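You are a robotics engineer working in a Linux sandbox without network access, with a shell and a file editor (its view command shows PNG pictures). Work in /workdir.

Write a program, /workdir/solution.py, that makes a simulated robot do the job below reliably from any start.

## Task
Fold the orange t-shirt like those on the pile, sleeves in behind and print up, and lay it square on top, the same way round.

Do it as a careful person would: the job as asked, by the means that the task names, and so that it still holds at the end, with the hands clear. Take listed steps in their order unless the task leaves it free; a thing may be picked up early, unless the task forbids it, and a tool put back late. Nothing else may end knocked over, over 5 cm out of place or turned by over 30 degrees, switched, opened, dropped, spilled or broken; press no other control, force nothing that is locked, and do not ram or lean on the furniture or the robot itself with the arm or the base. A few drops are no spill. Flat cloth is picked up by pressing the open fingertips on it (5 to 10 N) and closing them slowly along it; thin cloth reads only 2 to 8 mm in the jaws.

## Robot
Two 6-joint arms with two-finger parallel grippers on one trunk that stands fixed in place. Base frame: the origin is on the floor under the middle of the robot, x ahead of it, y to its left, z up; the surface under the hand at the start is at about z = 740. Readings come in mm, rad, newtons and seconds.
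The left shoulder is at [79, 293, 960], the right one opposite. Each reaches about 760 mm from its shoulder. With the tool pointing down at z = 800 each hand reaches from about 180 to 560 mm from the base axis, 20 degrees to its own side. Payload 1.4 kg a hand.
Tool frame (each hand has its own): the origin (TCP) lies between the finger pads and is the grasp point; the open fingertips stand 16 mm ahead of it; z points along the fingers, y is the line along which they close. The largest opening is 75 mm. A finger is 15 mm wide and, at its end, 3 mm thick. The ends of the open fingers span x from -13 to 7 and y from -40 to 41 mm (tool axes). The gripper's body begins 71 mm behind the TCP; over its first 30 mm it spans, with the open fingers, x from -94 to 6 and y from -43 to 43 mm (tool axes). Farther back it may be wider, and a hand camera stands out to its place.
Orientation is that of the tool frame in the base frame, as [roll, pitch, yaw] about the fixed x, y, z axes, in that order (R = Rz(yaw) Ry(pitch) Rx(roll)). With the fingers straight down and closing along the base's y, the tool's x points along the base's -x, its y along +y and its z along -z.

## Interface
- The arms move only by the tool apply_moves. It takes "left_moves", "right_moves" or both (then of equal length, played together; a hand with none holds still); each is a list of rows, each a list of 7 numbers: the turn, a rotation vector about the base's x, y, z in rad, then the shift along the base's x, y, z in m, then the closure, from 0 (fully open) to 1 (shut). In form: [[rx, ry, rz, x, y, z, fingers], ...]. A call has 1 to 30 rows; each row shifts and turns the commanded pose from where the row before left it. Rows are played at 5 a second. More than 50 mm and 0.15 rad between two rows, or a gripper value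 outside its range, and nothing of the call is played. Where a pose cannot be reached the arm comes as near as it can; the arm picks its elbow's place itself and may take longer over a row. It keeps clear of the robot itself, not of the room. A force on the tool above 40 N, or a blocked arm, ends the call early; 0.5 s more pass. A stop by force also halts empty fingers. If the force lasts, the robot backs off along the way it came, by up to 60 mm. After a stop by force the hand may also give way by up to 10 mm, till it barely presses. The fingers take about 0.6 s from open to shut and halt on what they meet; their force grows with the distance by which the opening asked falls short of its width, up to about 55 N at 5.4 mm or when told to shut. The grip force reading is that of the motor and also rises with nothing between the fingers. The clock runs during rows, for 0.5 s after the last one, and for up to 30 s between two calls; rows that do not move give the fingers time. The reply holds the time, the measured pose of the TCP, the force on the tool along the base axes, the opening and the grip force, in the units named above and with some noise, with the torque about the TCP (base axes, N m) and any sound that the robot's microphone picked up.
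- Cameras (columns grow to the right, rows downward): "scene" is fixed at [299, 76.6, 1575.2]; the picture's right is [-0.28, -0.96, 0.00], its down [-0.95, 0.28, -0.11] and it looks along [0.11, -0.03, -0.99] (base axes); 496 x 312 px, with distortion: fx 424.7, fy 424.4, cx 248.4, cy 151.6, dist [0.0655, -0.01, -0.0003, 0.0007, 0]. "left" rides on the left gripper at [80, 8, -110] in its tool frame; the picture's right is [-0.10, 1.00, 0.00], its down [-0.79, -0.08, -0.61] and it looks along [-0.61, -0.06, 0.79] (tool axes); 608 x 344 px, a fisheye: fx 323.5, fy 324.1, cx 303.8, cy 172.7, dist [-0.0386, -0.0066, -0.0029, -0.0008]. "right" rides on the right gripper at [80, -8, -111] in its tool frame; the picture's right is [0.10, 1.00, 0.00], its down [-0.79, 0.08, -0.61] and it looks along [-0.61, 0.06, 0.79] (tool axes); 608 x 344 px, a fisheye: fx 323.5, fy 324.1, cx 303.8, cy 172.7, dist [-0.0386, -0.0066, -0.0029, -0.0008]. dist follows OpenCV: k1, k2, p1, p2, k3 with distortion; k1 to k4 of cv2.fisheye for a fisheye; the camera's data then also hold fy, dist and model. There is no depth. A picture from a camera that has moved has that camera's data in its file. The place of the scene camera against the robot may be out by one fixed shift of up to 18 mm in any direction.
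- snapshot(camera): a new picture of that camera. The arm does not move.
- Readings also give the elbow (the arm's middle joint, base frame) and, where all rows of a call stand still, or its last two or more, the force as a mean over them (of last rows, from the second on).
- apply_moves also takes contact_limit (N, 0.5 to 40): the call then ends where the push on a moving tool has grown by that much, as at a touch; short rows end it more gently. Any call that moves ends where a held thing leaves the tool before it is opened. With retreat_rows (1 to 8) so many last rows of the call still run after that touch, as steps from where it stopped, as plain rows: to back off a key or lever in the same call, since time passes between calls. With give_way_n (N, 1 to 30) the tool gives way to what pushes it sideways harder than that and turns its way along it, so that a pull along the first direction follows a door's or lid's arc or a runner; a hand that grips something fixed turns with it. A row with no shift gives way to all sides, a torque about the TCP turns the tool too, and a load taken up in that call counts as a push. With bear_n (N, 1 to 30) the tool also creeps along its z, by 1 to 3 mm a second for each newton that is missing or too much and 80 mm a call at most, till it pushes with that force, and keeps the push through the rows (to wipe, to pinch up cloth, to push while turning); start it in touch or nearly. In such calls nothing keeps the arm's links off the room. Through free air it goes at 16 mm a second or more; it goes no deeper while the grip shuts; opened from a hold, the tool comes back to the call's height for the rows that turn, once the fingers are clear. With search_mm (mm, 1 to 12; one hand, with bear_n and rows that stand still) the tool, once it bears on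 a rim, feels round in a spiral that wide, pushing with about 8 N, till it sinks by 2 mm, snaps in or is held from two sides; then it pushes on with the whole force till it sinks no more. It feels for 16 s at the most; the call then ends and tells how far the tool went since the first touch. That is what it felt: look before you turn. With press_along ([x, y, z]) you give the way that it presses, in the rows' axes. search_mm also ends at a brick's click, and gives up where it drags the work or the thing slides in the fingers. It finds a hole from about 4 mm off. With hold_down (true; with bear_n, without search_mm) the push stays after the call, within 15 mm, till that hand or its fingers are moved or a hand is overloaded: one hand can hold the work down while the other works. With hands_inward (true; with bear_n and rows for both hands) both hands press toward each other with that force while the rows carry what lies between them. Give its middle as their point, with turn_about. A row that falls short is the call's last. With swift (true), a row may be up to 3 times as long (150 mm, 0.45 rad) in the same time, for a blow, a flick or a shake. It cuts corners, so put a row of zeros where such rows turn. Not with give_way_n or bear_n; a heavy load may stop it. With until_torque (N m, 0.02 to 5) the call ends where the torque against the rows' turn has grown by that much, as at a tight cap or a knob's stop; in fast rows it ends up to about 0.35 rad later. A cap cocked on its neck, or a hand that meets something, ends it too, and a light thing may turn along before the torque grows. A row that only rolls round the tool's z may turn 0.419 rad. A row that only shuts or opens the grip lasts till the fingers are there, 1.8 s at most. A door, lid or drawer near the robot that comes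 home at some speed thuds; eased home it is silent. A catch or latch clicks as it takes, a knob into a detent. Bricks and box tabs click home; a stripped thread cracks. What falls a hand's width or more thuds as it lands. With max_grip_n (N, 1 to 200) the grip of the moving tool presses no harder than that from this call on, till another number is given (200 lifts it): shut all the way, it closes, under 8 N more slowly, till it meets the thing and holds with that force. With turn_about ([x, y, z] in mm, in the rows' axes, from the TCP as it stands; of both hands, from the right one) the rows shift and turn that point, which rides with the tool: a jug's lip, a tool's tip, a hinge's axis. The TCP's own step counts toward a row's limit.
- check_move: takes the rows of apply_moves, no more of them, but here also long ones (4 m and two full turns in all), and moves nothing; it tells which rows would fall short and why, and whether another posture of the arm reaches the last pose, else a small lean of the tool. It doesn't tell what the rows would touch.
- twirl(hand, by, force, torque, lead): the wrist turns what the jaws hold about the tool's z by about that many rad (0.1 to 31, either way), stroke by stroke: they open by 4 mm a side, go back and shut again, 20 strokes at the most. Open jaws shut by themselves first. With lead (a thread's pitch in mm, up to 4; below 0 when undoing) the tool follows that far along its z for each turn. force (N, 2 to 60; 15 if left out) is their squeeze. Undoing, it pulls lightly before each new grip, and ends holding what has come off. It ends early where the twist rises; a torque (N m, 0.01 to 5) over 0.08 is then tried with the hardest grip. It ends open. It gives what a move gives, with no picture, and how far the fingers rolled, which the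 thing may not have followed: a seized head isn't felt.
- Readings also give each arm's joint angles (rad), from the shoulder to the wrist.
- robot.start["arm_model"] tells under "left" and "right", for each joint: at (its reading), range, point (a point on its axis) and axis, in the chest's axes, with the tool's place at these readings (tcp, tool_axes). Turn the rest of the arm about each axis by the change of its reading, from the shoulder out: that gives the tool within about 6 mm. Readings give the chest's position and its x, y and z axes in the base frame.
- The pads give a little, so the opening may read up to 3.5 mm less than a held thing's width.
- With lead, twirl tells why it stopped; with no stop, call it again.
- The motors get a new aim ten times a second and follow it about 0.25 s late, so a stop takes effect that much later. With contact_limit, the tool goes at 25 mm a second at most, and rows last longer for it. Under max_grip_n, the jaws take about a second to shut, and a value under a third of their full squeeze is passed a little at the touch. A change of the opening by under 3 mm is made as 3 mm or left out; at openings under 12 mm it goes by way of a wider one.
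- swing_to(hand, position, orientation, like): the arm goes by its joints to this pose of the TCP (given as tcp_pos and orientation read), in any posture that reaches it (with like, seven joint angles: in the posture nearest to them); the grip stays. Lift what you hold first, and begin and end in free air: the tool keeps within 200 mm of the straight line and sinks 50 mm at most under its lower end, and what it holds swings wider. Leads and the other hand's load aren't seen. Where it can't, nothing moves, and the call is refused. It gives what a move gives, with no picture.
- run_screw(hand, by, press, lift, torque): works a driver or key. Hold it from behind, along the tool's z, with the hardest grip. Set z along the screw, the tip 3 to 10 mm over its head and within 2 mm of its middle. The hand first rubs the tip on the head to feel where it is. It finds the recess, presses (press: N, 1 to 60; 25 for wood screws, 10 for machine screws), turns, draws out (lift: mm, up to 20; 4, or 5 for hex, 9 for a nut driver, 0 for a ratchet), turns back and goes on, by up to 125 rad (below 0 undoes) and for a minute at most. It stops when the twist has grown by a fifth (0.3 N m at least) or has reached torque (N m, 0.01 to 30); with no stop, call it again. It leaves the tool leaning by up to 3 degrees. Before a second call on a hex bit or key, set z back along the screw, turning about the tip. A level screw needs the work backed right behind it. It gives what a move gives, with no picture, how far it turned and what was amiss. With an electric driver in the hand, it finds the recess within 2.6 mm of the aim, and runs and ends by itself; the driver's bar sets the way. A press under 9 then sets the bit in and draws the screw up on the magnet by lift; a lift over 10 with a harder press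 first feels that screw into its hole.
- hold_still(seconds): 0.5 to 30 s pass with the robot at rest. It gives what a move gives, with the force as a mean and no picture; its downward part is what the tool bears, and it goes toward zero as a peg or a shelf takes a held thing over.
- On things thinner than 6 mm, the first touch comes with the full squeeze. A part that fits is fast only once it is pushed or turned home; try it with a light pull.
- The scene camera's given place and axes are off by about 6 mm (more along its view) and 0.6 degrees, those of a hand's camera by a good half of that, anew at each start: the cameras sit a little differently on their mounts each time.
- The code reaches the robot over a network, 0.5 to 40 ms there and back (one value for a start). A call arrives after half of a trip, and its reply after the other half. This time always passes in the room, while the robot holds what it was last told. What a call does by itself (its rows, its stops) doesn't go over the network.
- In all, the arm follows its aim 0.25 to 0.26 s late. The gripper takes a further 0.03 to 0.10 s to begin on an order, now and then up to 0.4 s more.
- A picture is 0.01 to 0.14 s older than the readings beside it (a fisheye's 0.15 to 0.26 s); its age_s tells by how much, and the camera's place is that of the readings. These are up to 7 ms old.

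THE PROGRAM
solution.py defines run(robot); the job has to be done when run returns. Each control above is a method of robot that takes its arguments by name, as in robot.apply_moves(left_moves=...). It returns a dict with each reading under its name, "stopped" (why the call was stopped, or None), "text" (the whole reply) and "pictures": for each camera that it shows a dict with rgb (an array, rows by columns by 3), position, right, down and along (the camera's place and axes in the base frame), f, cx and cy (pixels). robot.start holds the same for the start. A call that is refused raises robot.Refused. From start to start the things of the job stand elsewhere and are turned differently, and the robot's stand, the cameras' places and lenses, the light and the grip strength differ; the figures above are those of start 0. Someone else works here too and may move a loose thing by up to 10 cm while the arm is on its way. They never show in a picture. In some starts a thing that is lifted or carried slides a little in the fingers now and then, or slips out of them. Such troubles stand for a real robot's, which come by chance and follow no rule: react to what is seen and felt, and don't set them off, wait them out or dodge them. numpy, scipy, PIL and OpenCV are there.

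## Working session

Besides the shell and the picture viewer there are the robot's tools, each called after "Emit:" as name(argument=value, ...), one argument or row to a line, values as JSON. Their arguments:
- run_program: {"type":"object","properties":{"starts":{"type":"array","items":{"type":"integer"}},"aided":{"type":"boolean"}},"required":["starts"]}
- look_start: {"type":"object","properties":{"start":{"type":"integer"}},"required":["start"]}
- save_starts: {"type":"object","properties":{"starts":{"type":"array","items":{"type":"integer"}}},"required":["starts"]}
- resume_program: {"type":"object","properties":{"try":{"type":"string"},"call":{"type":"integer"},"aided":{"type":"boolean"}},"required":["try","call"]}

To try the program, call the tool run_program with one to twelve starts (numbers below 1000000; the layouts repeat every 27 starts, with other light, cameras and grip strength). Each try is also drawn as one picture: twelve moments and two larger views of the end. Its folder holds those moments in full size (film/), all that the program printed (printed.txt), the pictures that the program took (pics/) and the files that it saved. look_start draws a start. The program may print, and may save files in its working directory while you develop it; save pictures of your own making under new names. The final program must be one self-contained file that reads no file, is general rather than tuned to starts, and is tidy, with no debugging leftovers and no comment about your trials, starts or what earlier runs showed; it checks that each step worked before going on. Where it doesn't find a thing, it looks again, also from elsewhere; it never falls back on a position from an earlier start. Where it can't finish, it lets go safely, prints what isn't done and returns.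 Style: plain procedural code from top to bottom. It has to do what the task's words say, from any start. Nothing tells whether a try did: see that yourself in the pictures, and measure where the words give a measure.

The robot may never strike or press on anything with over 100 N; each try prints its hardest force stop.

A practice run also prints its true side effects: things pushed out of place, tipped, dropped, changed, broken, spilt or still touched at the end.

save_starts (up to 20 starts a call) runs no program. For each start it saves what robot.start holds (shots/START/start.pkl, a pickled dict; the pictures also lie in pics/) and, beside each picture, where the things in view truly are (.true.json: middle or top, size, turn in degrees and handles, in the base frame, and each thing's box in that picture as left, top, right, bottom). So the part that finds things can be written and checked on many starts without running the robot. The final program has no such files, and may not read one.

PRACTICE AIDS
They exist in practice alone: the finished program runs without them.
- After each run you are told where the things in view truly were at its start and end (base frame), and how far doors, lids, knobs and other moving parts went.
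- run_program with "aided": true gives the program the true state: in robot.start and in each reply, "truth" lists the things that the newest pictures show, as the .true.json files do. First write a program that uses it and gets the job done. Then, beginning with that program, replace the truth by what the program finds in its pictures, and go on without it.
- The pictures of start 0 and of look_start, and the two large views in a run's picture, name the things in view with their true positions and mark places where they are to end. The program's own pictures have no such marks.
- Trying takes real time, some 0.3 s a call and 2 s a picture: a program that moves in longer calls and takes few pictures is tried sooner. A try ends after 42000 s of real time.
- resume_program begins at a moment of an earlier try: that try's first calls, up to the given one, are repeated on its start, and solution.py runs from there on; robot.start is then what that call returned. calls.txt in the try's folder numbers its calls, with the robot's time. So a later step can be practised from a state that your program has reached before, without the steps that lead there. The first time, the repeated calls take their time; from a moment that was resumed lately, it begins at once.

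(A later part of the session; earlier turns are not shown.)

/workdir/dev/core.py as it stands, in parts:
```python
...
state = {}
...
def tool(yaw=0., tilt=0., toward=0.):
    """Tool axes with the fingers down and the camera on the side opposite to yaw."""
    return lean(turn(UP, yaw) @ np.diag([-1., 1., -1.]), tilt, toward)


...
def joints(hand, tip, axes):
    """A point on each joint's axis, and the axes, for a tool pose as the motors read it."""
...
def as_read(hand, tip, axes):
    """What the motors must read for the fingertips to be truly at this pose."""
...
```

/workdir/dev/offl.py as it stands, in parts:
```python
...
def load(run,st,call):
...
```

View /workdir/tmp/m.png

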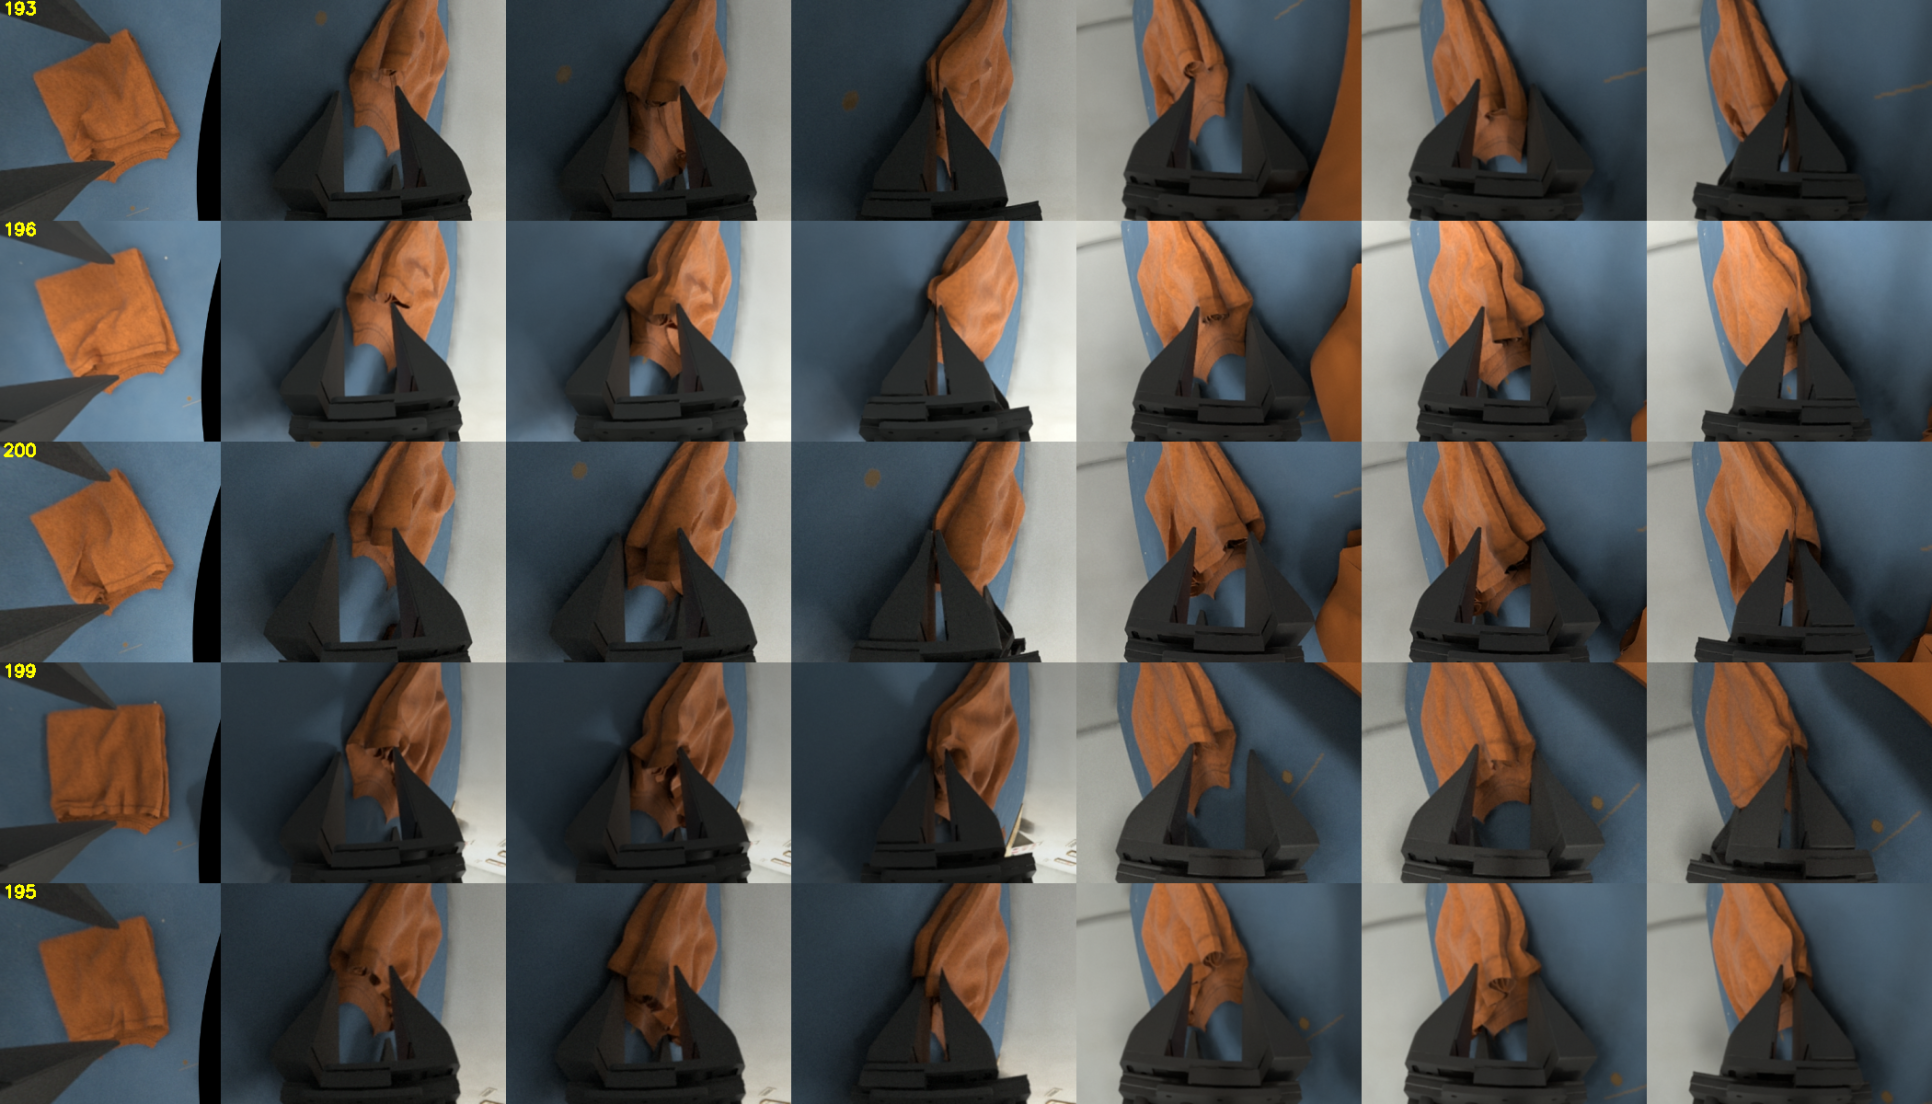

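```bash
cd /workdir/dev; cat hem.py; python3 hem.py 035 189 190 192 193 195 196 197 198 199 200 201 202; for s in 192 201 193; do echo == $s; awk '/STEP drawing/,0' /workdir/runs/035_start$s/log.txt | grep -E 'STEP|fetch|PILE|pile|shove|!!|TROUBLE' | cut -c1-200; done
```

```text
import sys,re,ast,glob,numpy as np
np.set_printoptions(precision=0,suppress=True,linewidth=200)
run=sys.argv[1]
for st in sys.argv[2:]:
    L=open(glob.glob(f'/workdir/runs/{run}_start{st}*')[0]+'/log.txt').read().split('\n'); print('==',st,[l for l in L if l.startswith('LAYOUT')])
    for k,l in enumerate(L):
        if l.startswith('MEASURE') and L[k-1].startswith('{'):
            T=ast.literal_eval(L[k-1]); m=[float(x) for x in re.findall(r'-?\d+\.?\d*',l)]
            a=np.radians(m[2]); R=np.array([[np.cos(a),-np.sin(a)],[np.sin(a),np.cos(a)]]); w=lambda p:((np.array(p)[...,:2]-m[:2])@R).round().astype(int).tolist()
            print('  ',np.array(m),'hem',w(T['own_corners'][:2]),'slv',w(T['own_corners'][2:]),'neck',w(T['neck']),'out',w(T['corners']))
== 189 ['LAYOUT 0 376 56 0']
   [444. -13.   9. 214. 194.] hem [[176, -73], [180, 53]] slv [[144, -34], [146, 24]] neck [227, -7] out [[10, 93], [9, -94], [212, -102], [220, 94]]
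   [437. 121.  23. 220. 191.] hem [[176, -79], [178, 52]] slv [[144, -38], [144, 21]] neck [224, -12] out [[9, 88], [5, -97], [211, -109], [216, 89]]
   [648. 161. 183. 226. 187.] hem [[170, -74], [170, 49]] slv [[139, -29], [136, 22]] neck [218, -14] out [[198, -110], [211, 87], [2, 91], [-7, -93]]
   [648. 160. 183. 226. 187.] hem [[170, -74], [170, 49]] slv [[138, -29], [135, 22]] neck [217, -13] out [[198, -109], [211, 87], [1, 90], [-7, -93]]
== 190 ['LAYOUT 1 376 60 0']
   [429. -22.   1. 208. 197.] hem [[189, -64], [192, 72]] slv [[140, -38], [142, 41]] neck [225, 3] out [[12, 100], [9, -79], [217, -84], [214, 102]]
   [441. 133.  17. 213. 192.] hem [[183, -73], [187, 71]] slv [[133, -44], [135, 36]] neck [218, -7] out [[8, 93], [1, -84], [209, -93], [207, 94]]
   [638.  97. 156. 218. 185.] hem [[178, -75], [179, 62]] slv [[128, -49], [127, 29]] neck [210, -14] out [[200, 85], [2, 86], [-6, -90], [200, -101]]
   [644. 159. 183. 217. 186.] hem [[176, -74], [175, 65]] slv [[128, -48], [124, 32]] neck [207, -13] out [[198, -100], [197, 88], [-3, 88], [-8, -88]]
   [644. 158. 183. 217. 185.] hem [[176, -74], [174, 65]] slv [[127, -49], [123, 32]] neck [206, -13] out [[198, -100], [195, 88], [-4, 86], [-8, -90]]
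== 192 ['LAYOUT 3 388 56 0']
   [451. -36.  -8. 217. 190.] hem [[186, -65], [168, 56]] slv [[150, -37], [147, 41]] neck [234, 0] out [[15, -98], [226, -92], [223, 99], [10, 92]]
   [429. 152.  -4. 219. 195.] hem [[181, -64], [167, 57]] slv [[145, -37], [144, 41]] neck [229, -2] out [[10, -97], [222, -94], [219, 97], [6, 93]]
   [676. 190. 197. 240. 190.] hem [[204, -81], [182, 30]] slv [[160, -64], [155, 17]] neck [244, -16] out [[245, -107], [225, 81], [14, 60], [35, -127]]
   [616. 222. 202. 227. 193.] hem [[175, -67], [162, 49]] slv [[134, -44], [134, 38]] neck [219, -4] out [[211, -95], [208, 96], [-3, 92], [0, -96]]
   [614. 221. 202. 226. 193.] hem [[174, -67], [160, 49]] slv [[132, -44], [132, 39]] neck [217, -3] out [[210, -95], [207, 96], [-5, 92], [-2, -96]]
== 193 ['LAYOUT 4 376 60 2']
   [412.  52.  -2. 209. 203.] hem [[191, -65], [183, 74]] slv [[144, -37], [142, 32]] neck [227, 11] out [[12, 101], [9, -88], [216, -89], [220, 102]]
   [430. 134.   7. 213. 197.] hem [[188, -69], [179, 78]] slv [[140, -37], [138, 32]] neck [225, 2] out [[9, 97], [4, -89], [213, -98], [211, 102]]
   [626. 238. 224. 214. 191.] hem [[175, -64], [163, 70]] slv [[123, -38], [122, 33]] neck [209, 10] out [[203, -91], [190, 108], [-8, 91], [-5, -95]]
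   [627. 223. 212. 228. 191.] hem [[175, -71], [171, 58]] slv [[125, -46], [126, 26]] neck [213, -2] out [[200, -101], [198, 96], [-1, 92], [-8, -96]]
   [630. 209. 206. 226. 190.] hem [[171, -70], [170, 53]] slv [[124, -48], [124, 23]] neck [211, -7] out [[197, -104], [198, 92], [-1, 92], [-11, -98]]
   [628. 208. 206. 223. 190.] hem [[168, -70], [167, 54]] slv [[121, -47], [122, 23]] neck [209, -6] out [[194, -103], [195, 93], [-4, 92], [-13, -97]]
== 195 ['LAYOUT 6 388 60 2']
   [453.  29.   8. 203. 198.] hem [[183, -57], [181, 82]] slv [[128, -33], [110, 17]] neck [206, 12] out [[-3, 103], [1, -84], [200, -79], [198, 104]]
   [438. 131.  18. 209. 195.] hem [[182, -60], [178, 84]] slv [[126, -35], [107, 15]] neck [204, 9] out [[-3, 100], [-2, -86], [198, -83], [196, 101]]
   [648. 186. 194. 216. 185.] hem [[197, -70], [192, 58]] slv [[142, -47], [119, -3]] neck [217, -10] out [[209, -99], [212, 76], [13, 86], [9, -102]]
   [648. 185. 193. 216. 185.] hem [[197, -70], [192, 58]] slv [[142, -48], [119, -3]] neck [217, -10] out [[209, -100], [211, 76], [12, 85], [10, -102]]
== 196 ['LAYOUT 7 376 56 0']
   [448.  32.  -9. 207. 196.] hem [[179, -59], [182, 73]] slv [[135, -29], [137, 46]] neck [217, 6] out [[-1, -89], [206, -94], [207, 107], [6, 101]]
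   [432. 156.   4. 211. 198.] hem [[179, -65], [182, 73]] slv [[134, -35], [136, 41]] neck [214, 1] out [[7, 97], [-2, -93], [205, -99], [203, 102]]
   [640. 204. 199. 210. 185.] hem [[172, -66], [174, 64]] slv [[123, -40], [124, 38]] neck [205, 2] out [[199, -97], [191, 100], [-8, 89], [-6, -99]]
   [644. 202. 200. 216. 195.] hem [[173, -74], [179, 56]] slv [[125, -46], [129, 31]] neck [209, -7] out [[200, -106], [197, 91], [-2, 86], [-5, -101]]
== 197 ['LAYOUT 8 388 60 0']
   [433.  34.  -6. 199. 213.] hem [[206, -86], [208, 67]] slv [[124, -27], [122, 36]] neck [214, 3] out [[17, -93], [214, -107], [204, 104], [9, 106]]
   [433. 137.   6. 205. 214.] hem [[209, -85], [208, 69]] slv [[122, -28], [124, 32]] neck [215, -3] out [[10, 103], [16, -98], [216, -106], [210, 96]]
   [652. 273. 224. 248. 199.] hem [[239, -86], [258, 56]] slv [[155, -23], [169, 39]] neck [256, -7] out [[245, -107], [255, 94], [61, 120], [46, -79]]
   [596. 197. 214. 209. 208.] hem [[192, -75], [190, 69]] slv [[101, -24], [104, 40]] neck [196, 7] out [[198, -96], [181, 107], [-14, 104], [0, -95]]
   [615. 198. 204. 211. 208.] hem [[190, -77], [191, 61]] slv [[99, -26], [106, 37]] neck [196, 2] out [[197, -98], [184, 101], [-11, 107], [-1, -94]]
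   [614. 198. 204. 211. 207.] hem [[189, -76], [190, 62]] slv [[98, -25], [105, 37]] neck [196, 3] out [[197, -97], [184, 102], [-12, 107], [-2, -94]]
== 198 ['LAYOUT 9 376 56 2']
   [460. -16.  16. 208. 202.] hem [[189, -50], [195, 49]] slv [[143, -31], [122, 36]] neck [217, 7] out [[6, 99], [3, -87], [205, -93], [206, 107]]
   [442. 114.  30. 213. 197.] hem [[184, -55], [192, 44]] slv [[139, -36], [118, 30]] neck [213, 0] out [[3, 93], [-2, -92], [201, -99], [202, 101]]
   [660. 148. 179. 217. 192.] hem [[190, -52], [193, 34]] slv [[144, -39], [118, 21]] neck [213, -7] out [[205, 90], [8, 87], [0, -96], [200, -105]]
   [632. 188. 196. 217. 194.] hem [[186, -52], [191, 36]] slv [[141, -41], [117, 22]] neck [210, -8] out [[199, -107], [202, 90], [5, 87], [-2, -96]]
   [632. 188. 196. 217. 193.] hem [[186, -52], [191, 36]] slv [[140, -40], [117, 23]] neck [210, -8] out [[199, -107], [202, 91], [5, 87], [-2, -96]]
== 199 ['LAYOUT 10 388 56 0']
   [466. -12.  17. 198. 211.] hem [[192, -79], [205, 68]] slv [[136, -31], [121, 15]] neck [223, 2] out [[12, 103], [8, -96], [213, -100], [210, 104]]
   [442. 118.  29. 218. 209.] hem [[191, -86], [206, 67]] slv [[136, -37], [120, 8]] neck [221, -4] out [[13, 96], [5, -104], [211, -107], [210, 97]]
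   [643. 160. 183. 215. 203.] hem [[183, -76], [192, 66]] slv [[127, -29], [107, 11]] neck [209, 0] out [[200, -99], [197, 97], [1, 99], [-6, -99]]
   [640. 159. 184. 213. 202.] hem [[179, -78], [189, 64]] slv [[123, -30], [104, 10]] neck [206, -1] out [[196, -101], [194, 96], [-2, 98], [-9, -100]]
== 200 ['LAYOUT 11 388 56 2']
   [452. 120.  -6. 188. 195.] hem [[190, -46], [184, 64]] slv [[124, -40], [123, 38]] neck [202, 2] out [[6, -78], [192, -89], [197, 94], [4, 97]]
   [440. 150.  -8. 189. 191.] hem [[192, -49], [186, 60]] slv [[126, -43], [126, 35]] neck [205, -4] out [[9, -82], [195, -95], [197, 93], [6, 95]]
   [607. 236. 227. 201. 184.] hem [[189, -46], [179, 61]] slv [[122, -47], [118, 34]] neck [200, 0] out [[198, -91], [184, 97], [-6, 85], [10, -92]]
   [612. 211. 216. 202. 184.] hem [[177, -53], [172, 53]] slv [[110, -50], [107, 30]] neck [190, -7] out [[183, -98], [178, 90], [-14, 85], [-4, -92]]
   [619. 203. 208. 203. 184.] hem [[178, -53], [173, 50]] slv [[111, -51], [108, 29]] neck [191, -8] out [[184, -97], [178, 89], [-13, 85], [-3, -93]]
   [618. 203. 208. 202. 183.] hem [[177, -52], [172, 51]] slv [[110, -50], [107, 30]] neck [190, -7] out [[183, -96], [177, 90], [-14, 86], [-4, -93]]
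== 201 ['LAYOUT 12 388 60 2']
   [450.  54. -11. 211. 196.] hem [[191, -51], [168, 63]] slv [[130, -38], [135, 38]] neck [217, -3] out [[-1, -96], [209, -94], [208, 96], [-4, 94]]
   [433. 158.   1. 214. 193.] hem [[188, -55], [165, 67]] slv [[126, -43], [131, 34]] neck [214, -7] out [[-4, 92], [-6, -98], [206, -99], [205, 93]]
   [637. 216. 204. 216. 192.] hem [[194, -47], [172, 65]] slv [[130, -41], [133, 37]] neck [218, 1] out [[215, -90], [205, 97], [-6, 91], [3, -97]]
   [637. 217. 206. 221. 191.] hem [[193, -53], [175, 59]] slv [[129, -45], [135, 33]] neck [218, -7] out [[212, -97], [209, 90], [-2, 91], [0, -97]]
== 202 ['LAYOUT 13 376 60 2']
   [ 421. -125.   10.  204.  198.] hem [[203, -83], [200, 63]] slv [[139, -64], [124, 25]] neck [219, -11] out [[12, 83], [9, -105], [212, -102], [212, 81]]
   [426. 128.   2. 206. 193.] hem [[203, -74], [201, 75]] slv [[138, -54], [123, 35]] neck [219, -2] out [[9, 90], [9, -96], [213, -94], [212, 92]]
   [426. 147.   3. 204. 195.] hem [[200, -76], [199, 76]] slv [[136, -55], [123, 35]] neck [217, -4] out [[9, 90], [7, -95], [209, -96], [209, 91]]
   [648. 195. 203. 215. 221.] hem [[201, -85], [203, 57]] slv [[135, -68], [124, 23]] neck [217, -14] out [[211, -106], [211, 78], [9, 80], [10, -106]]
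   [626. 200. 203. 209. 192.] hem [[182, -72], [184, 71]] slv [[116, -55], [105, 36]] neck [199, 0] out [[193, -92], [192, 91], [-10, 93], [-9, -93]]
== 192
STEP drawing the pile near
pile [ 326.2 -434.7  -12.4] 0.9212598425196851
fetch [ 438.1 -459.2  -12.4] [  29.8  408.  -136.7   23. ]
PILE error -98 -309 -35.4
 c141 shove t=181/1798 |r [ 423 -593  869] e=[-2  0 -1] re=0 tilt=6 op=75.1
 c142 shove t=182/1799 |r [ 425 -593  781] e=[0 0 1] re=1 tilt=7 op=75.1
 c143 shove t=183/1801 |r [ 429 -598  752] e=[ 3 -4  2] re=1 tilt=6 op=75.1
 c144 shove t=185/1808 |r [ 454 -489  740] e=[ -4  -4 -10] re=1 tilt=5 op=75.1
 c145 shove t=188/1816 |r [ 475 -386  749] e=[-1  1 -1] re=0 tilt=6 op=75.1
 c146 shove t=190/1824 |r [ 479 -292  754] e=[4 0 4] re=1 tilt=6 op=75.1
 c147 shove t=192/1830 |r [ 462 -223  747] e=[-1  1 -3] re=1 tilt=6 op=75.1
 c148 shove t=192/1832 |r [ 461 -223  749] e=[-2  1 -1] re=0 tilt=6 op=75.1
 c151 shove t=193/1837 |r [ 475 -244  761] e=[ 2  5 11] re=1 tilt=6 op=75.1
 c152 shove t=194/1839 |r [ 472 -248  858] e=[ -2   1 -12] re=2 tilt=7 op=75.1
pile [ 296.3 -192.9   26.1] 0.8492063492063492
pile [ 295.8 -193.1   26.2] 0.8913043478260869
pile [ 295.8 -192.8   26.2] 0.8840579710144928
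PILE error -11 -2 3.2
STEP laying the shirt on the pile
   !! stopped in row 9 (left hand): the force on the tool passed its limit at 40 N (the readings are from after the stop); the commanded pose is now the measured one
 c191 lay_on_pile t=238/2336 |l [ 220 -144  962] e=[ -7   1 -10] re=3 tilt=27 op=6.8 |r [ 295 -279  977] e=[ 3 -3 -8] re=2 tilt=24 op=4.9
PILE now in seen frame [14. -2.] -0.2 771.0
STEP putting the pile back
PILE error -106 301 38.5
 c209 shove t=264/2631 |r [356 -15 865] e=[-1  0 -5] re=2 tilt=6 op=75.1
 c210 shove t=265/2633 |r [362  -9 791] e=[ 5  5 11] re=2 tilt=6 op=75.1
 c211 shove t=266/2634 |r [355 -15 747] e=[-2  0 -3] re=0 tilt=6 op=75.1
 c212 shove t=268/2677 |r [ 409 -108  740] e=[ -6   4 -10] re=1 tilt=6 op=75.1
 c213 shove t=270/2733 |r [ 458 -203  753] e=[1 1 3] re=0 tilt=6 op=75.1
 c214 shove t=272/2782 |r [ 481 -297  758] e=[ 4 -1  8] re=1 tilt=6 op=75.1
 c215 shove t=274/2815 |r [ 484 -356  757] e=[6 8 7] re=1 tilt=5 op=75.1
 c216 shove t=275/2828 |r [ 485 -357  757] e=[6 7 7] re=1 tilt=5 op=75.1
 c219 shove t=276/2847 |r [ 485 -356  757] e=[  0 -19   7] re=2 tilt=8 op=75.1
 c220 shove t=277/2865 |r [ 470 -341  840] e=[-15  -4 -30] re=4 tilt=8 op=75.1
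pile [ 333.5 -461.2   -6.5] 0.5801526717557252
PILE error 12 -13 5.8
PILE now in seen frame [ 2. 34.] -5.5 771.0
STEP leaving the shirt square on the pile
== 201
STEP drawing the pile near
pile [ 392.6 -364.6   -5.6] 0.9312977099236641
fetch [ 506.5 -375.7   -5.6] [  86.4  446.7 -148.1   35. ]
PILE error -82 -221 -40.6
 c122 shove t=159/1569 |r [ 511 -514  875] e=[-2 -4  5] re=1 tilt=9 op=75.0
 c123 shove t=160/1571 |r [ 513 -511  781] e=[0 0 1] re=1 tilt=6 op=75.0
 c124 shove t=161/1572 |r [ 518 -513  755] e=[ 4 -2  5] re=1 tilt=6 op=75.0
 c125 shove t=164/1579 |r [ 540 -395  746] e=[ 1 -1 -4] re=1 tilt=6 op=75.0
 c126 shove t=166/1586 |r [ 540 -288  748] e=[ 0  1 -2] re=1 tilt=6 op=75.0
 c127 shove t=167/1592 |r [ 524 -222  743] e=[ 3 -2 -7] re=1 tilt=5 op=75.0
 c128 shove t=168/1595 |r [ 517 -219  744] e=[-4  1 -6] re=1 tilt=7 op=75.0
 c131 shove t=169/1600 |r [ 541 -236  768] e=[ 4  6 18] re=2 tilt=5 op=75.0
 c132 shove t=170/1602 |r [ 530 -242  853] e=[ -7   1 -17] re=2 tilt=6 op=75.0
pile [ 352.  -224.2   36.9] 0.8809523809523809
pile [ 351.1 -225.2   37. ] 0.8615384615384616
pile [ 351.8 -224.6   37. ] 0.8409090909090909
PILE error -7 -4 1.9
STEP laying the shirt on the pile
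 c168 lay_on_pile t=211/1980 |l [ 270 -182  967] e=[-4  5 -7] re=3 tilt=31 op=7.5 |r [ 365 -312  946] e=[ -1  -3 -20] re=3 tilt=22 op=8.6
PILE now in seen frame [24. 19.] -7.9 771.0
STEP putting the pile back
PILE error -84 213 42.5
 c186 shove t=236/2359 |r [379 -34 864] e=[-1  2 -6] re=1 tilt=6 op=74.7
 c187 shove t=237/2361 |r [380 -32 790] e=[ 0  5 10] re=2 tilt=6 op=74.7
 c188 shove t=238/2362 |r [378 -36 750] e=[-1  1  0] re=0 tilt=6 op=74.7
 c189 shove t=240/2415 |r [ 461 -119  748] e=[ 0  3 -2] re=1 tilt=5 op=74.8
 c190 shove t=243/2482 |r [ 518 -209  751] e=[1 0 1] re=0 tilt=6 op=74.7
 c191 shove t=244/2537 |r [ 537 -276  750] e=[1 0 0] re=0 tilt=6 op=74.7
 c192 shove t=245/2554 |r [ 538 -276  749] e=[ 2  0 -1] re=0 tilt=6 op=74.8
 c195 shove t=246/2565 |r [ 537 -256  752] e=[-2 -7  2] re=0 tilt=6 op=74.7
 c196 shove t=247/2567 |r [ 537 -249  857] e=[ -2   0 -13] re=1 tilt=6 op=74.7
pile [ 404.2 -354.8   -9.4] 0.6387096774193548
PILE error 10 3 -3.8
PILE now in seen frame [10.  6.] -5.6 771.0
STEP leaving the shirt square on the pile
== 193
STEP drawing the pile near
pile [ 220.1 -254.6  -24.3] 0.8611111111111112
pile [ 220.6 -253.6  -24.5] 0.8796296296296297
pile [ 220.6 -252.9  -24.6] 0.8571428571428571
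fetch [ 324.8 -301.1  -24.5] [  24.6  399.5 -139.   -25. ]
PILE error 1 -178 0.5
 c160 shove t=205/1974 |r [ 267 -424  869] e=[ 2 -4 -1] re=2 tilt=5 op=74.5
 c161 shove t=206/1976 |r [ 267 -423  784] e=[ 2 -3  4] re=1 tilt=6 op=74.5
 c162 shove t=207/1977 |r [ 264 -419  748] e=[-1  1 -2] re=0 tilt=6 op=74.5
 c163 shove t=209/1983 |r [ 299 -338  746] e=[-3 -1 -4] re=1 tilt=6 op=74.5
 c164 shove t=211/1988 |r [ 323 -281  751] e=[-3  2  1] re=0 tilt=6 op=74.5
 c165 shove t=212/1990 |r [ 328 -283  751] e=[2 0 1] re=1 tilt=6 op=74.5
 c168 shove t=213/1995 |r [ 323 -309  750] e=[8 0 0] re=1 tilt=6 op=74.5
 c169 shove t=214/1998 |r [ 308 -306  865] e=[-7  2 -5] re=2 tilt=6 op=74.5
pile [ 274.9 -151.2  -22.3] 0.8489208633093526
pile [ 275.  -151.3  -22.7] 0.8467153284671532
pile [ 274.2 -151.   -22.7] 0.8676470588235294
PILE error 6 -59 2.3
 c183 shove t=231/2036 |r [ 328 -320  873] e=[ 6 -5  3] re=0 tilt=40 op=74.5
 c184 shove t=232/2039 |r [ 321 -316  782] e=[0 0 2] re=1 tilt=40 op=74.5
 c185 shove t=232/2040 |r [ 320 -316  748] e=[-1 -1 -2] re=0 tilt=40 op=74.5
 c186 shove t=234/2044 |r [ 340 -279  748] e=[ -7 -20  -2] re=5 tilt=37 op=74.2
 c187 shove t=235/2050 |r [ 342 -280  748] e=[-11 -50  -2] re=9 tilt=31 op=74.5
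   !! stopped in row 5 (right hand): the force on the tool passed its limit at 43 N (the readings are from after the stop); the commanded pose is now the measured one
TROUBLE a move was stopped (stopped in row 5 (right hand): the force on the tool passed its limit at 43 N (the readings are from after the stop); the commanded pose is now the measured one)
STEP drawing the pile near
fetch [ 324.8 -301.1  -24.5] [  24.6  399.5 -139.   -25. ]
PILE error 6 -59 2.3
 c190 shove t=243/2068 |r [ 323 -322  873] e=[ 1 -6  3] re=2 tilt=39 op=74.5
 c191 shove t=245/2071 |r [ 324 -316  779] e=[ 2  0 -1] re=0 tilt=40 op=74.5
 c192 shove t=245/2072 |r [ 322 -315  749] e=[ 0  1 -1] re=0 tilt=40 op=74.5
 c193 shove t=247/2076 |r [ 340 -258  750] e=[-7  1  0] re=1 tilt=40 op=74.5
 c194 shove t=248/2082 |r [ 356 -229  750] e=[4 0 0] re=0 tilt=40 op=74.5
 c195 shove t=249/2085 |r [ 355 -229  750] e=[3 0 0] re=0 tilt=40 op=74.5
 c198 shove t=250/2089 |r [ 339 -253  750] e=[-2  2  0] re=0 tilt=40 op=74.5
 c199 shove t=251/2092 |r [ 335 -254  866] e=[-6  1 -4] re=1 tilt=39 op=74.5
pile [298.5 -94.1 -24.6] 0.8472222222222222
pile [300.  -94.5 -24.6] 0.8356164383561644
pile [300.2 -94.8 -24.7] 0.8461538461538461
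PILE error 4 -1 0.4
STEP laying the shirt on the pile
 c235 lay_on_pile t=293/2544 |l [294  12 953] e=[ -5   8 -13] re=2 tilt=26 op=6.0 |r [ 228 -159  972] e=[ 3  1 -5] re=2 tilt=27 op=2.0
PILE now in seen frame [7. 3.] -1.4 771.0
STEP putting the pile back
PILE error 5 177 -0.1
 c253 shove t=317/2851 |r [460 -18 876] e=[7 1 6] re=2 tilt=9 op=75.0
 c254 shove t=318/2860 |r [455 -17 782] e=[1 1 2] re=1 tilt=4 op=75.0
 c255 shove t=319/2873 |r [453 -18 751] e=[-1  0  1] re=0 tilt=3 op=75.0
 c256 shove t=321/2924 |r [422 -87 748] e=[ 5 15 -2] re=2 tilt=4 op=75.0
 c257 shove t=323/2964 |r [ 389 -157  746] e=[-2 -2 -4] re=1 tilt=6 op=75.0
 c258 shove t=325/2996 |r [ 361 -207  747] e=[-1 -1 -3] re=1 tilt=7 op=75.0
 c259 shove t=325/3008 |r [ 360 -210  747] e=[-2 -4 -3] re=1 tilt=7 op=75.0
 c262 shove t=326/3026 |r [ 374 -191  755] e=[  0 -10   5] re=1 tilt=6 op=75.0
 c263 shove t=327/3040 |r [ 369 -183  861] e=[-5 -2 -9] re=2 tilt=7 op=75.0
pile [ 235.5 -230.   -28.1] 0.453125
PILE error 4 20 -3.6
PILE now in seen frame [  2. -34.] 0.1 771.0
STEP leaving the shirt square on the pile
```

```bash
cd /workdir/dev; for s in 201 202 189; do echo == $s; awk '/STEP laying/,/STEP putting/' /workdir/runs/035_start$s/log.txt | grep -E '^ c|!!' | cut -c1-200; done; python3 - <<'E'
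import pickle
d=pickle.load(open('/workdir/shots/0/start.pkl','rb'))
for j in d['arm_model']['left']['joints'] if 'joints' in d['arm_model']['left'] else d['arm_model']['left']: print(j)
E
```

```text
== 201
 c146 look_at t=185/1629 |l [491  57 965] e=[-3 -1  6] re=1 tilt=10 op=75.0
 c149 park t=189/1635 |l [282 439 925] e=[ 2 -1 -5] re=0 tilt=0 op=75.0
 c151 clasp t=195/1645 |l [398 202 859] e=[0 2 2] re=1 tilt=61 op=38.0 |r [472  44 856] e=[-2 -1 -1] re=1 tilt=60 op=38.0
 c152 clasp t=195/1646 |l [395 201 819] e=[-2  1 -2] re=1 tilt=59 op=38.0 |r [474  44 819] e=[ 1 -1 -2] re=0 tilt=60 op=38.0
 c153 clasp t=196/1648 |l [397 200 803] e=[ 0  0 -1] re=1 tilt=60 op=38.0 |r [474  45 805] e=[1 0 1] re=0 tilt=60 op=38.0
 c157 clasp t=198/1655 |l [403 199 774] e=[-1 -3  2] re=1 tilt=60 op=38.0 |r [476  61 773] e=[ 0 -1  1] re=1 tilt=60 op=38.0
 c158 clasp t=199/1678 |l [404 198 764] e=[  1   0 -11] re=1 tilt=61 op=38.0 |r [478  63 765] e=[ 2  2 -8] re=1 tilt=61 op=38.0
 c161 push t=202/1725 |l [442 211 763] e=[ 1 -6 -1] re=1 tilt=62 op=37.8 |r [515  83 766] e=[-1  2  1] re=1 tilt=62 op=38.0
 c162 push t=203/1746 |l [443 211 763] e=[1 0 0] re=0 tilt=63 op=37.8 |r [516  84 766] e=[ 1  1 -1] re=0 tilt=62 op=38.0
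 c165 clasp t=204/1797 |l [451 218 751] e=[  4   0 -12] re=1 tilt=63 op=7.9 |r [523  87 756] e=[ 1  5 -9] re=1 tilt=62 op=8.8
 c168 lay_on_pile t=211/1980 |l [ 270 -182  967] e=[-4  5 -7] re=3 tilt=31 op=7.5 |r [ 365 -312  946] e=[ -1  -3 -20] re=3 tilt=22 op=8.6
 c173 lay_down t=215/2149 |l [416 -87 818] e=[-3 -9  8] re=1 tilt=27 op=7.7 |r [ 501 -213  816] e=[-3 -8  6] re=2 tilt=24 op=8.6
 c174 lay_down t=216/2201 |l [437 -68 810] e=[-1 -4  0] re=1 tilt=27 op=8.0 |r [ 522 -192  812] e=[-2 -1  2] re=1 tilt=25 op=8.6
 c177 lay_down t=218/2271 |l [476 -28 802] e=[ 2  9 -8] re=2 tilt=25 op=28.3 |r [ 564 -164  806] e=[ 4  0 -4] re=0 tilt=24 op=27.8
 c178 lay_down t=219/2313 |l [473 -31 868] e=[  3   9 -17] re=2 tilt=24 op=28.3 |r [ 555 -166  873] e=[  0   1 -12] re=1 tilt=25 op=27.7
 c179 park t=224/2329 |l [279 434 942] e=[-1 -6 12] re=2 tilt=2 op=75.0 |r [ 282 -436  937] e=[2 4 7] re=1 tilt=1 op=74.7
 c180 look_at t=226/2334 |r [ 316 -243 1007] e=[-2 -2  2] re=1 tilt=6 op=74.7
 c183 look_at t=230/2344 |r [ 375 -107  959] e=[ 1 -4  1] re=1 tilt=0 op=74.7
== 202
 c184 look_at t=233/1925 |l [488  42 963] e=[-2 -2  4] re=1 tilt=13 op=75.0
 c187 park t=237/1932 |l [283 442 926] e=[ 3  2 -4] re=1 tilt=1 op=75.0
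 c189 clasp t=243/1941 |l [397 197 859] e=[-1  0  2] re=1 tilt=61 op=37.0 |r [464  42 857] e=[ 1 -4  0] re=1 tilt=59 op=39.8
 c190 clasp t=244/1943 |l [397 198 819] e=[-1  0 -1] re=1 tilt=60 op=37.0 |r [464  46 822] e=[ 1 -1  2] re=0 tilt=60 op=39.8
 c191 clasp t=244/1944 |l [397 199 803] e=[-2  1 -1] re=1 tilt=60 op=37.0 |r [462  48 804] e=[-1  1  0] re=0 tilt=60 op=39.8
 c195 clasp t=246/1954 |l [407 198 773] e=[ 0 -1  0] re=0 tilt=60 op=37.0 |r [460  58 771] e=[ 1 -1 -1] re=0 tilt=60 op=39.8
 c196 clasp t=247/1977 |l [409 198 765] e=[ 2  0 -8] re=2 tilt=62 op=36.8 |r [462  60 762] e=[ 2  1 -9] re=1 tilt=61 op=39.6
 c199 push t=249/2026 |l [435 203 765] e=[ 1 -5  0] re=1 tilt=62 op=36.8 |r [485  75 762] e=[-2  5  0] re=1 tilt=62 op=39.6
 c200 push t=250/2051 |l [436 203 765] e=[1 0 0] re=1 tilt=63 op=36.8 |r [486  76 761] e=[1 1 0] re=1 tilt=62 op=39.6
 c203 clasp t=253/2143 |l [444 208 756] e=[ 4 -1 -9] re=0 tilt=63 op=6.9 |r [494  77 751] e=[  1   3 -10] re=0 tilt=63 op=8.7
 c206 lay_on_pile t=259/2396 |l [262 -15 956] e=[ -6   8 -16] re=3 tilt=26 op=6.7 |r [ 230 -160  962] e=[  0   1 -14] re=3 tilt=27 op=8.3
 c211 lay_down t=263/2589 |l [433 -75 820] e=[-7 -5 10] re=1 tilt=26 op=6.7 |r [ 397 -214  809] e=[-9 -4 -1] re=2 tilt=25 op=8.3
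 c212 lay_down t=264/2633 |l [459 -77 814] e=[-5 -1  4] re=2 tilt=28 op=6.7 |r [ 433 -217  810] e=[ 3 -1  0] re=1 tilt=26 op=8.3
 c215 lay_down t=266/2686 |l [515 -86 804] e=[ 8  2 -6] re=2 tilt=34 op=27.6 |r [ 477 -229  811] e=[ 4 -1  1] re=1 tilt=26 op=28.1
 c216 lay_down t=267/2708 |l [504 -82 868] e=[  2   5 -17] re=1 tilt=34 op=27.6 |r [ 469 -229  876] e=[ 1 -2 -9] re=1 tilt=25 op=28.1
 c217 park t=271/2716 |l [281 435 940] e=[ 1 -5 10] re=1 tilt=1 op=72.7 |r [ 281 -437  932] e=[1 3 2] re=1 tilt=0 op=75.0
 c218 look_at t=273/2720 |r [ 262 -106 1019] e=[ 0 -3  6] re=1 tilt=3 op=75.0
 c221 look_at t=277/2728 |r [364 -49 959] e=[-4 -1  1] re=1 tilt=1 op=75.0
== 189
 c150 look_at t=191/1663 |l [478  51 962] e=[-3  4  3] re=1 tilt=12 op=75.0
 c153 park t=195/1670 |l [283 436 929] e=[ 3 -4 -1] re=1 tilt=1 op=75.0
 c155 clasp t=200/1680 |l [414 228 857] e=[-2  0  1] re=1 tilt=56 op=37.0 |r [424  64 856] e=[ 0 -5  1] re=1 tilt=56 op=38.1
 c156 clasp t=201/1681 |l [416 226 819] e=[ 0 -1 -1] re=0 tilt=56 op=37.0 |r [424  69 817] e=[ 0  0 -2] re=1 tilt=56 op=38.1
 c157 clasp t=202/1683 |l [415 229 804] e=[-1  1  0] re=0 tilt=56 op=37.0 |r [425  70 807] e=[1 1 3] re=0 tilt=56 op=38.1
 c161 clasp t=203/1691 |l [419 221 770] e=[-3  2 -2] re=1 tilt=56 op=37.0 |r [425  70 772] e=[ 1 -2  0] re=0 tilt=56 op=38.1
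 c162 clasp t=204/1712 |l [421 221 763] e=[ 2  0 -7] re=1 tilt=57 op=37.0 |r [426  72 760] e=[  1   3 -12] re=0 tilt=57 op=38.1
 c165 push t=207/1769 |l [451 218 764] e=[-18  -5   2] re=1 tilt=57 op=37.0 |r [463  83 760] e=[-12   8  -1] re=1 tilt=58 op=37.9
   !! stopped in row 10 (left hand): the force on the tool passed its limit at 40 N (the readings are from after the stop); the commanded pose is now the measured one
 c166 push t=208/1794 |l [455 218 762] e=[-4  0 -2] re=1 tilt=57 op=37.0 |r [465  83 758] e=[-6  0 -1] re=0 tilt=58 op=37.9
 c167 push t=209/1817 |l [463 218 762] e=[-1 -1  0] re=0 tilt=57 op=37.0
 c168 push t=211/1843 |l [467 217 762] e=[4 0 0] re=1 tilt=58 op=36.8 |r [468  83 759] e=[1 1 0] re=0 tilt=58 op=37.9
 c171 clasp t=212/1883 |l [476 221 753] e=[ 4 -1 -9] re=1 tilt=59 op=8.0 |r [474  82 749] e=[ 2  4 -9] re=1 tilt=59 op=7.4
 c174 lay_on_pile t=218/2046 |l [ 223 -117  966] e=[-3  2 -9] re=3 tilt=28 op=7.7 |r [ 273 -253  972] e=[  1  -3 -12] re=2 tilt=26 op=6.6
 c179 lay_down t=222/2214 |l [392 -60 815] e=[-5 -1  5] re=1 tilt=26 op=7.7 |r [ 445 -190  811] e=[-8 -4  1] re=1 tilt=25 op=6.6
 c180 lay_down t=224/2254 |l [420 -54 811] e=[ 0 -3  1] re=0 tilt=26 op=7.7 |r [ 477 -180  812] e=[ 2 -1  2] re=0 tilt=26 op=6.6
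 c183 lay_down t=225/2316 |l [466 -30 806] e=[ 3  6 -4] re=1 tilt=25 op=27.5 |r [ 523 -165  810] e=[ 5 -1  0] re=1 tilt=26 op=27.5
 c184 lay_down t=226/2342 |l [459 -31 867] e=[  1   7 -18] re=2 tilt=24 op=27.5 |r [ 512 -167  871] e=[ -1  -1 -14] re=2 tilt=26 op=27.5
 c185 park t=230/2353 |l [279 433 942] e=[-1 -7 12] re=2 tilt=2 op=72.6 |r [ 285 -436  939] e=[5 4 9] re=1 tilt=1 op=72.8
 c186 look_at t=232/2356 |r [ 257 -184 1012] e=[-5 -2  1] re=1 tilt=3 op=72.8
 c189 look_at t=237/2367 |r [343 -64 958] e=[-1 -2  0] re=0 tilt=0 op=72.8
at
range
point
axis
slides
tcp
tool_axes
```

```bash
cd /workdir/dev; cp /workdir/runs/035_start201/seq.png /workdir/tmp/m.png
```

```text
(no output)
```

View /workdir/tmp/m.png

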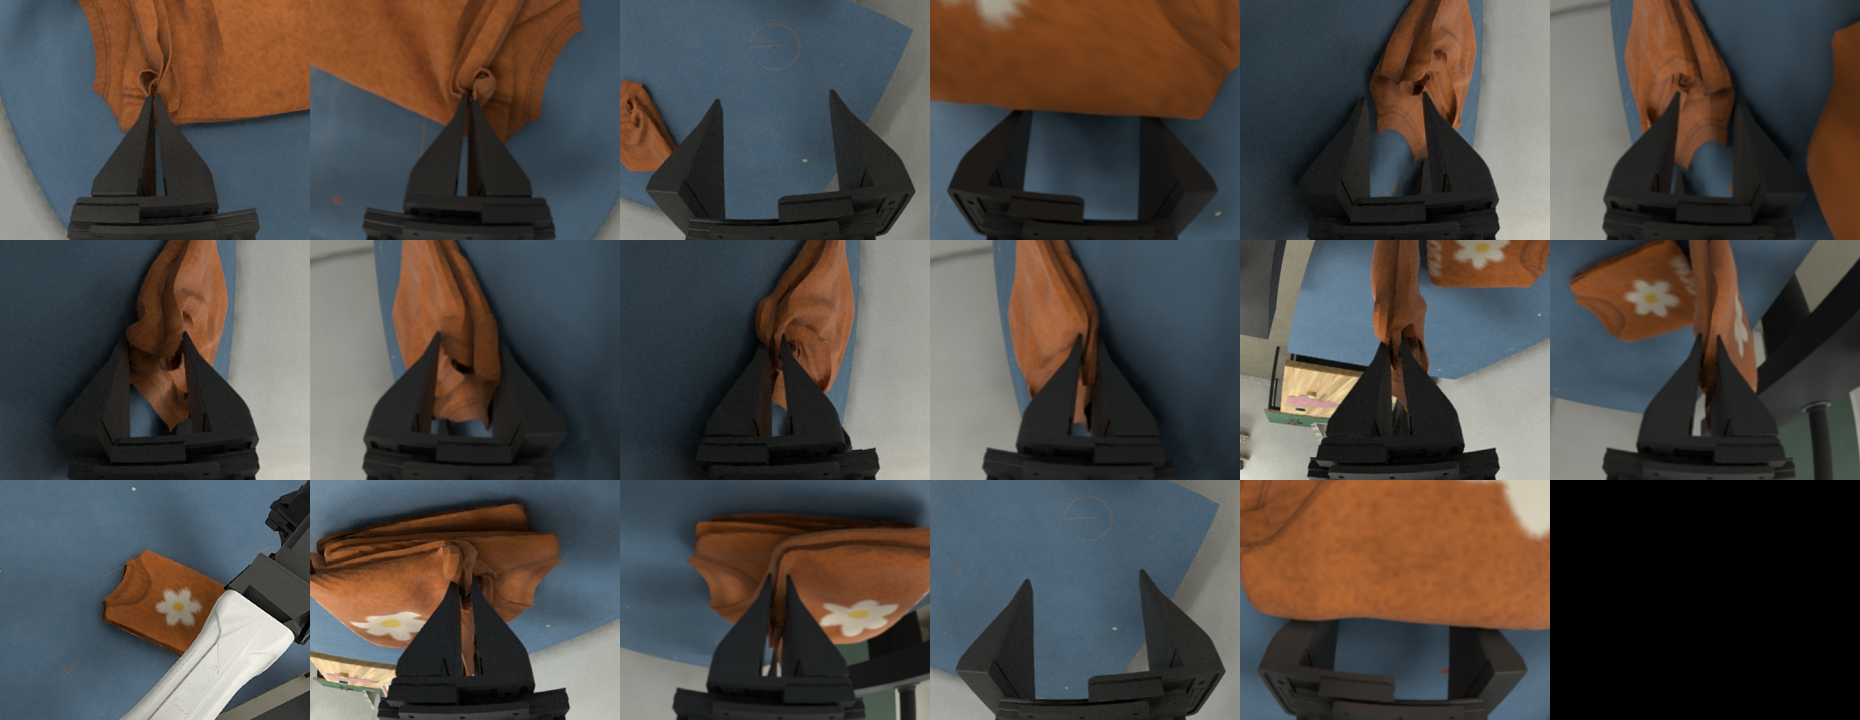

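```bash
cd /workdir/dev; python3 - <<'E'
import pickle,sys,numpy as np
sys.path.insert(0,'/workdir'); import solution as S
d=pickle.load(open('/workdir/shots/0/start.pkl','rb')); print(d['arm_model']['left']['range'], d['arm_model']['left']['at'])
for st,tip,yaw,L in ((197,(388,204,764),23.7,60),(197,(404,207,760),23.7,60),(201,(404,198,764),26,60),(202,(409,198,765),22.6,60),(190,(410,220,764),3,60),(195,(410,220,764),13,60),(193,(400,205,764),25,60)):
    S.state['error']=pickle.load(open(f'/workdir/runs/035_start{st}/turned.pkl','rb'))['error']
    out=[]
    for diag in (28,33,38):
      for lean in (60,56):
        ax=S.tool(yaw-90-diag,lean,yaw-diag); P,A=S.joints('left',*S.as_read('left',np.array(tip,float),ax))
        out.append(round(np.degrees(np.arccos((P[3]-P[2])@(P[4]-P[3])/(252.2*74))),1))
    print(st,tip,out,S.state['error']['left'][6:].round(1))
E
grep -E 'clasp|push' /workdir/runs/035_start197/log.txt | tail -3; grep -n 'joint angles' /workdir/runs/035_start197/calls.txt | head -2; sed -n 200,204p /workdir/runs/035_start197/calls.txt | cut -c1-300
```

```text
[[-2.58309, 3.01942], [-1.53589, 2.05949], [0.0, 0.0], [0.03491, 3.05433], [-1.53589, 1.53589], [0.03491, 3.10669], [-2.05949, 2.05949]] [0.3639, 0.355, 0.0, 1.51337, 1.26816, 1.57813, 0.36216]
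197 (388, 204, 764) [np.float64(74.6), np.float64(63.2), np.float64(81.8), np.float64(69.7), np.float64(87.9), np.float64(75.2)] [-1.   0.7 -0.1  5.6  1.4 -2.9 13.1  7.2 -4.1]
197 (404, 207, 760) [np.float64(74.3), np.float64(63.3), np.float64(80.5), np.float64(69.0), np.float64(85.5), np.float64(73.6)] [-1.   0.7 -0.1  5.6  1.4 -2.9 13.1  7.2 -4.1]
201 (404, 198, 764) [np.float64(63.3), np.float64(53.0), np.float64(69.6), np.float64(58.9), np.float64(74.9), np.float64(63.8)] [-0.7  0.   0.6 -0.3  0.2  1.5  4.9  5.3  4. ]
202 (409, 198, 765) [np.float64(68.2), np.float64(57.7), np.float64(73.7), np.float64(62.7), np.float64(78.2), np.float64(66.8)] [-0.9 -0.6  0.8  2.2  0.3  0.9  6.2  6.8  1.4]
190 (410, 220, 764) [np.float64(79.6), np.float64(67.8), np.float64(78.3), np.float64(66.5), np.float64(75.2), np.float64(63.6)] [-0.8 -0.2  0.7 -0.1 -0.1 -0.8 -1.8  7.3 -0.3]
195 (410, 220, 764) [np.float64(81.7), np.float64(69.9), np.float64(84.5), np.float64(72.4), np.float64(85.6), np.float64(73.3)] [-0.5 -0.5  0.5  0.4 -2.6 -3.  12.3 10.3  2.1]
193 (400, 205, 764) [np.float64(60.5), np.float64(50.3), np.float64(66.0), np.float64(55.3), np.float64(70.4), np.float64(59.3)] [ -0.6   0.1   0.1  -1.9  -1.9   0.9 -12.4   8.9  -1.2]
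 c207 push t=268/2299 |l [404 207 760] e=[-5 -3 -2] re=1 tilt=60 op=39.5
 c208 push t=269/2326 |l [403 204 760] e=[27 10  0] re=0 tilt=60 op=39.5 |r [485  67 764] e=[15  7  0] re=1 tilt=63 op=39.5
 c211 clasp t=270/2359 |l [404 205 759] e=[-3 -6 -1] re=0 tilt=60 op=22.8 |r [484  64 757] e=[-9  0 -7] re=1 tilt=62 op=23.2
200 262.7 s apply_moves
201 264.1 s apply_moves
202 264.1 s snapshot
203 264.2 s snapshot
204 265.2 s apply_moves
```

```bash
cd /workdir/dev; python3 - <<'E'
import pickle,sys,numpy as np
sys.path.insert(0,'/workdir'); import solution as S
for st,tip,yaw,L in ((197,(388,204,764),23.7,60),(197,(394,205,764),23.7,60),(197,(404,207,760),23.7,60),(197,(404,207,740),23.7,60),(201,(404,198,764),26,60),(202,(409,198,765),22.6,60),(190,(410,220,764),3,60),(195,(410,220,764),13,60),(193,(400,205,764),25,60)):
    S.state['error']=pickle.load(open(f'/workdir/runs/035_start{st}/turned.pkl','rb'))['error']
    out=[]
    for diag in (28,33,38):
      for lean in (60,56):
        ax=S.tool(yaw-90-diag,lean,yaw-diag); P,A=S.joints('left',*S.as_read('left',np.array(tip,float),ax))
        out.append((round(np.linalg.norm(P[3]-P[1])),round(np.degrees(np.arccos((P[3]-P[2])@(P[4]-P[3])/(252.2*74))))))
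    print(st,tip,out)
E
for s in 190 193 195; do grep -E 'clasp' /workdir/runs/035_start$s/log.txt | sed -n 5p; done; cat kin.py | head -50
```

```text
197 (388, 204, 764) [(135, 75), (138, 63), (126, 82), (128, 70), (118, 88), (119, 75)]
197 (394, 205, 764) [(139, 74), (142, 63), (129, 81), (131, 69), (122, 87), (123, 74)]
197 (404, 207, 760) [(146, 74), (149, 63), (137, 80), (139, 69), (130, 86), (131, 74)]
197 (404, 207, 740) [(156, 79), (156, 69), (148, 86), (148, 75), (141, 91), (140, 80)]
201 (404, 198, 764) [(166, 63), (169, 53), (156, 70), (158, 59), (148, 75), (150, 64)]
202 (409, 198, 765) [(162, 68), (165, 58), (153, 74), (156, 63), (146, 78), (148, 67)]
190 (410, 220, 764) [(137, 80), (139, 68), (137, 78), (138, 67), (138, 75), (140, 64)]
195 (410, 220, 764) [(134, 82), (135, 70), (130, 85), (131, 72), (127, 86), (128, 73)]
193 (400, 205, 764) [(167, 61), (171, 50), (158, 66), (161, 55), (150, 70), (153, 59)]
 c179 clasp t=226/1958 |l [427 232 771] e=[ 2 -1 -2] re=0 tilt=61 op=39.6 |r [427  74 767] e=[-1  0 -6] re=0 tilt=60 op=37.0
 c225 clasp t=280/2165 |l [393 200 759] e=[  1  -1 -14] re=0 tilt=60 op=38.0 |r [462  39 769] e=[ 3  3 -4] re=2 tilt=62 op=37.5
 c178 clasp t=224/1766 |l [429 210 771] e=[ 1 -1 -3] re=0 tilt=61 op=38.1 |r [448  69 768] e=[ 0  0 -6] re=0 tilt=60 op=37.5
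import pickle, numpy as np
from scipy.spatial.transform import Rotation as Rot
s=pickle.load(open('/workdir/shots/0/start.pkl','rb'))
M=s['arm_model']
def fk(side,q,allpts=False):
    m=M[side]; R=np.eye(3); t=np.zeros(3); pts=[]
    for i in range(7):
        a=np.array(m['axis'][i]); p=np.array(m['point'][i])
        pts.append(R@p+t+[0,0,960])
        if np.linalg.norm(a)<.5: continue
        Ri=Rot.from_rotvec(a/np.linalg.norm(a)*(q[i]-m['at'][i])).as_matrix()
        t=t+R@(p-Ri@p); R=R@Ri
    P=R@np.array(m['tcp'])+t+[0,0,960]; A=R@np.array(m['tool_axes']).T
    return (P,A,pts) if allpts else (P,A)
if __name__=='__main__':
    np.set_printoptions(precision=3,suppress=True)
    for side in M:
        P,A,pts=fk(side,[0,0,0,np.pi/2,0,np.pi/2,0],True)
        print(side,P,'\n',A,'\n',np.array(pts))
    for i in range(14):
        t=pickle.load(open(f'/workdir/shots/{i}/start.pkl','rb'))
        print(i,t['chest position'],t['arm_model']['left']['point'][0],t['arm_model']['right']['point'][0],np.array(fk('left',t['left_joint angles'])[0])-t['left_tcp_pos'], t['pictures']['scene']['position'],t['pictures']['scene']['along'],t['pictures']['scene']['f'],t['pictures']['left']['f'],t['pictures']['left']['rgb'].shape,t['pictures']['scene']['rgb'].shape)
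```

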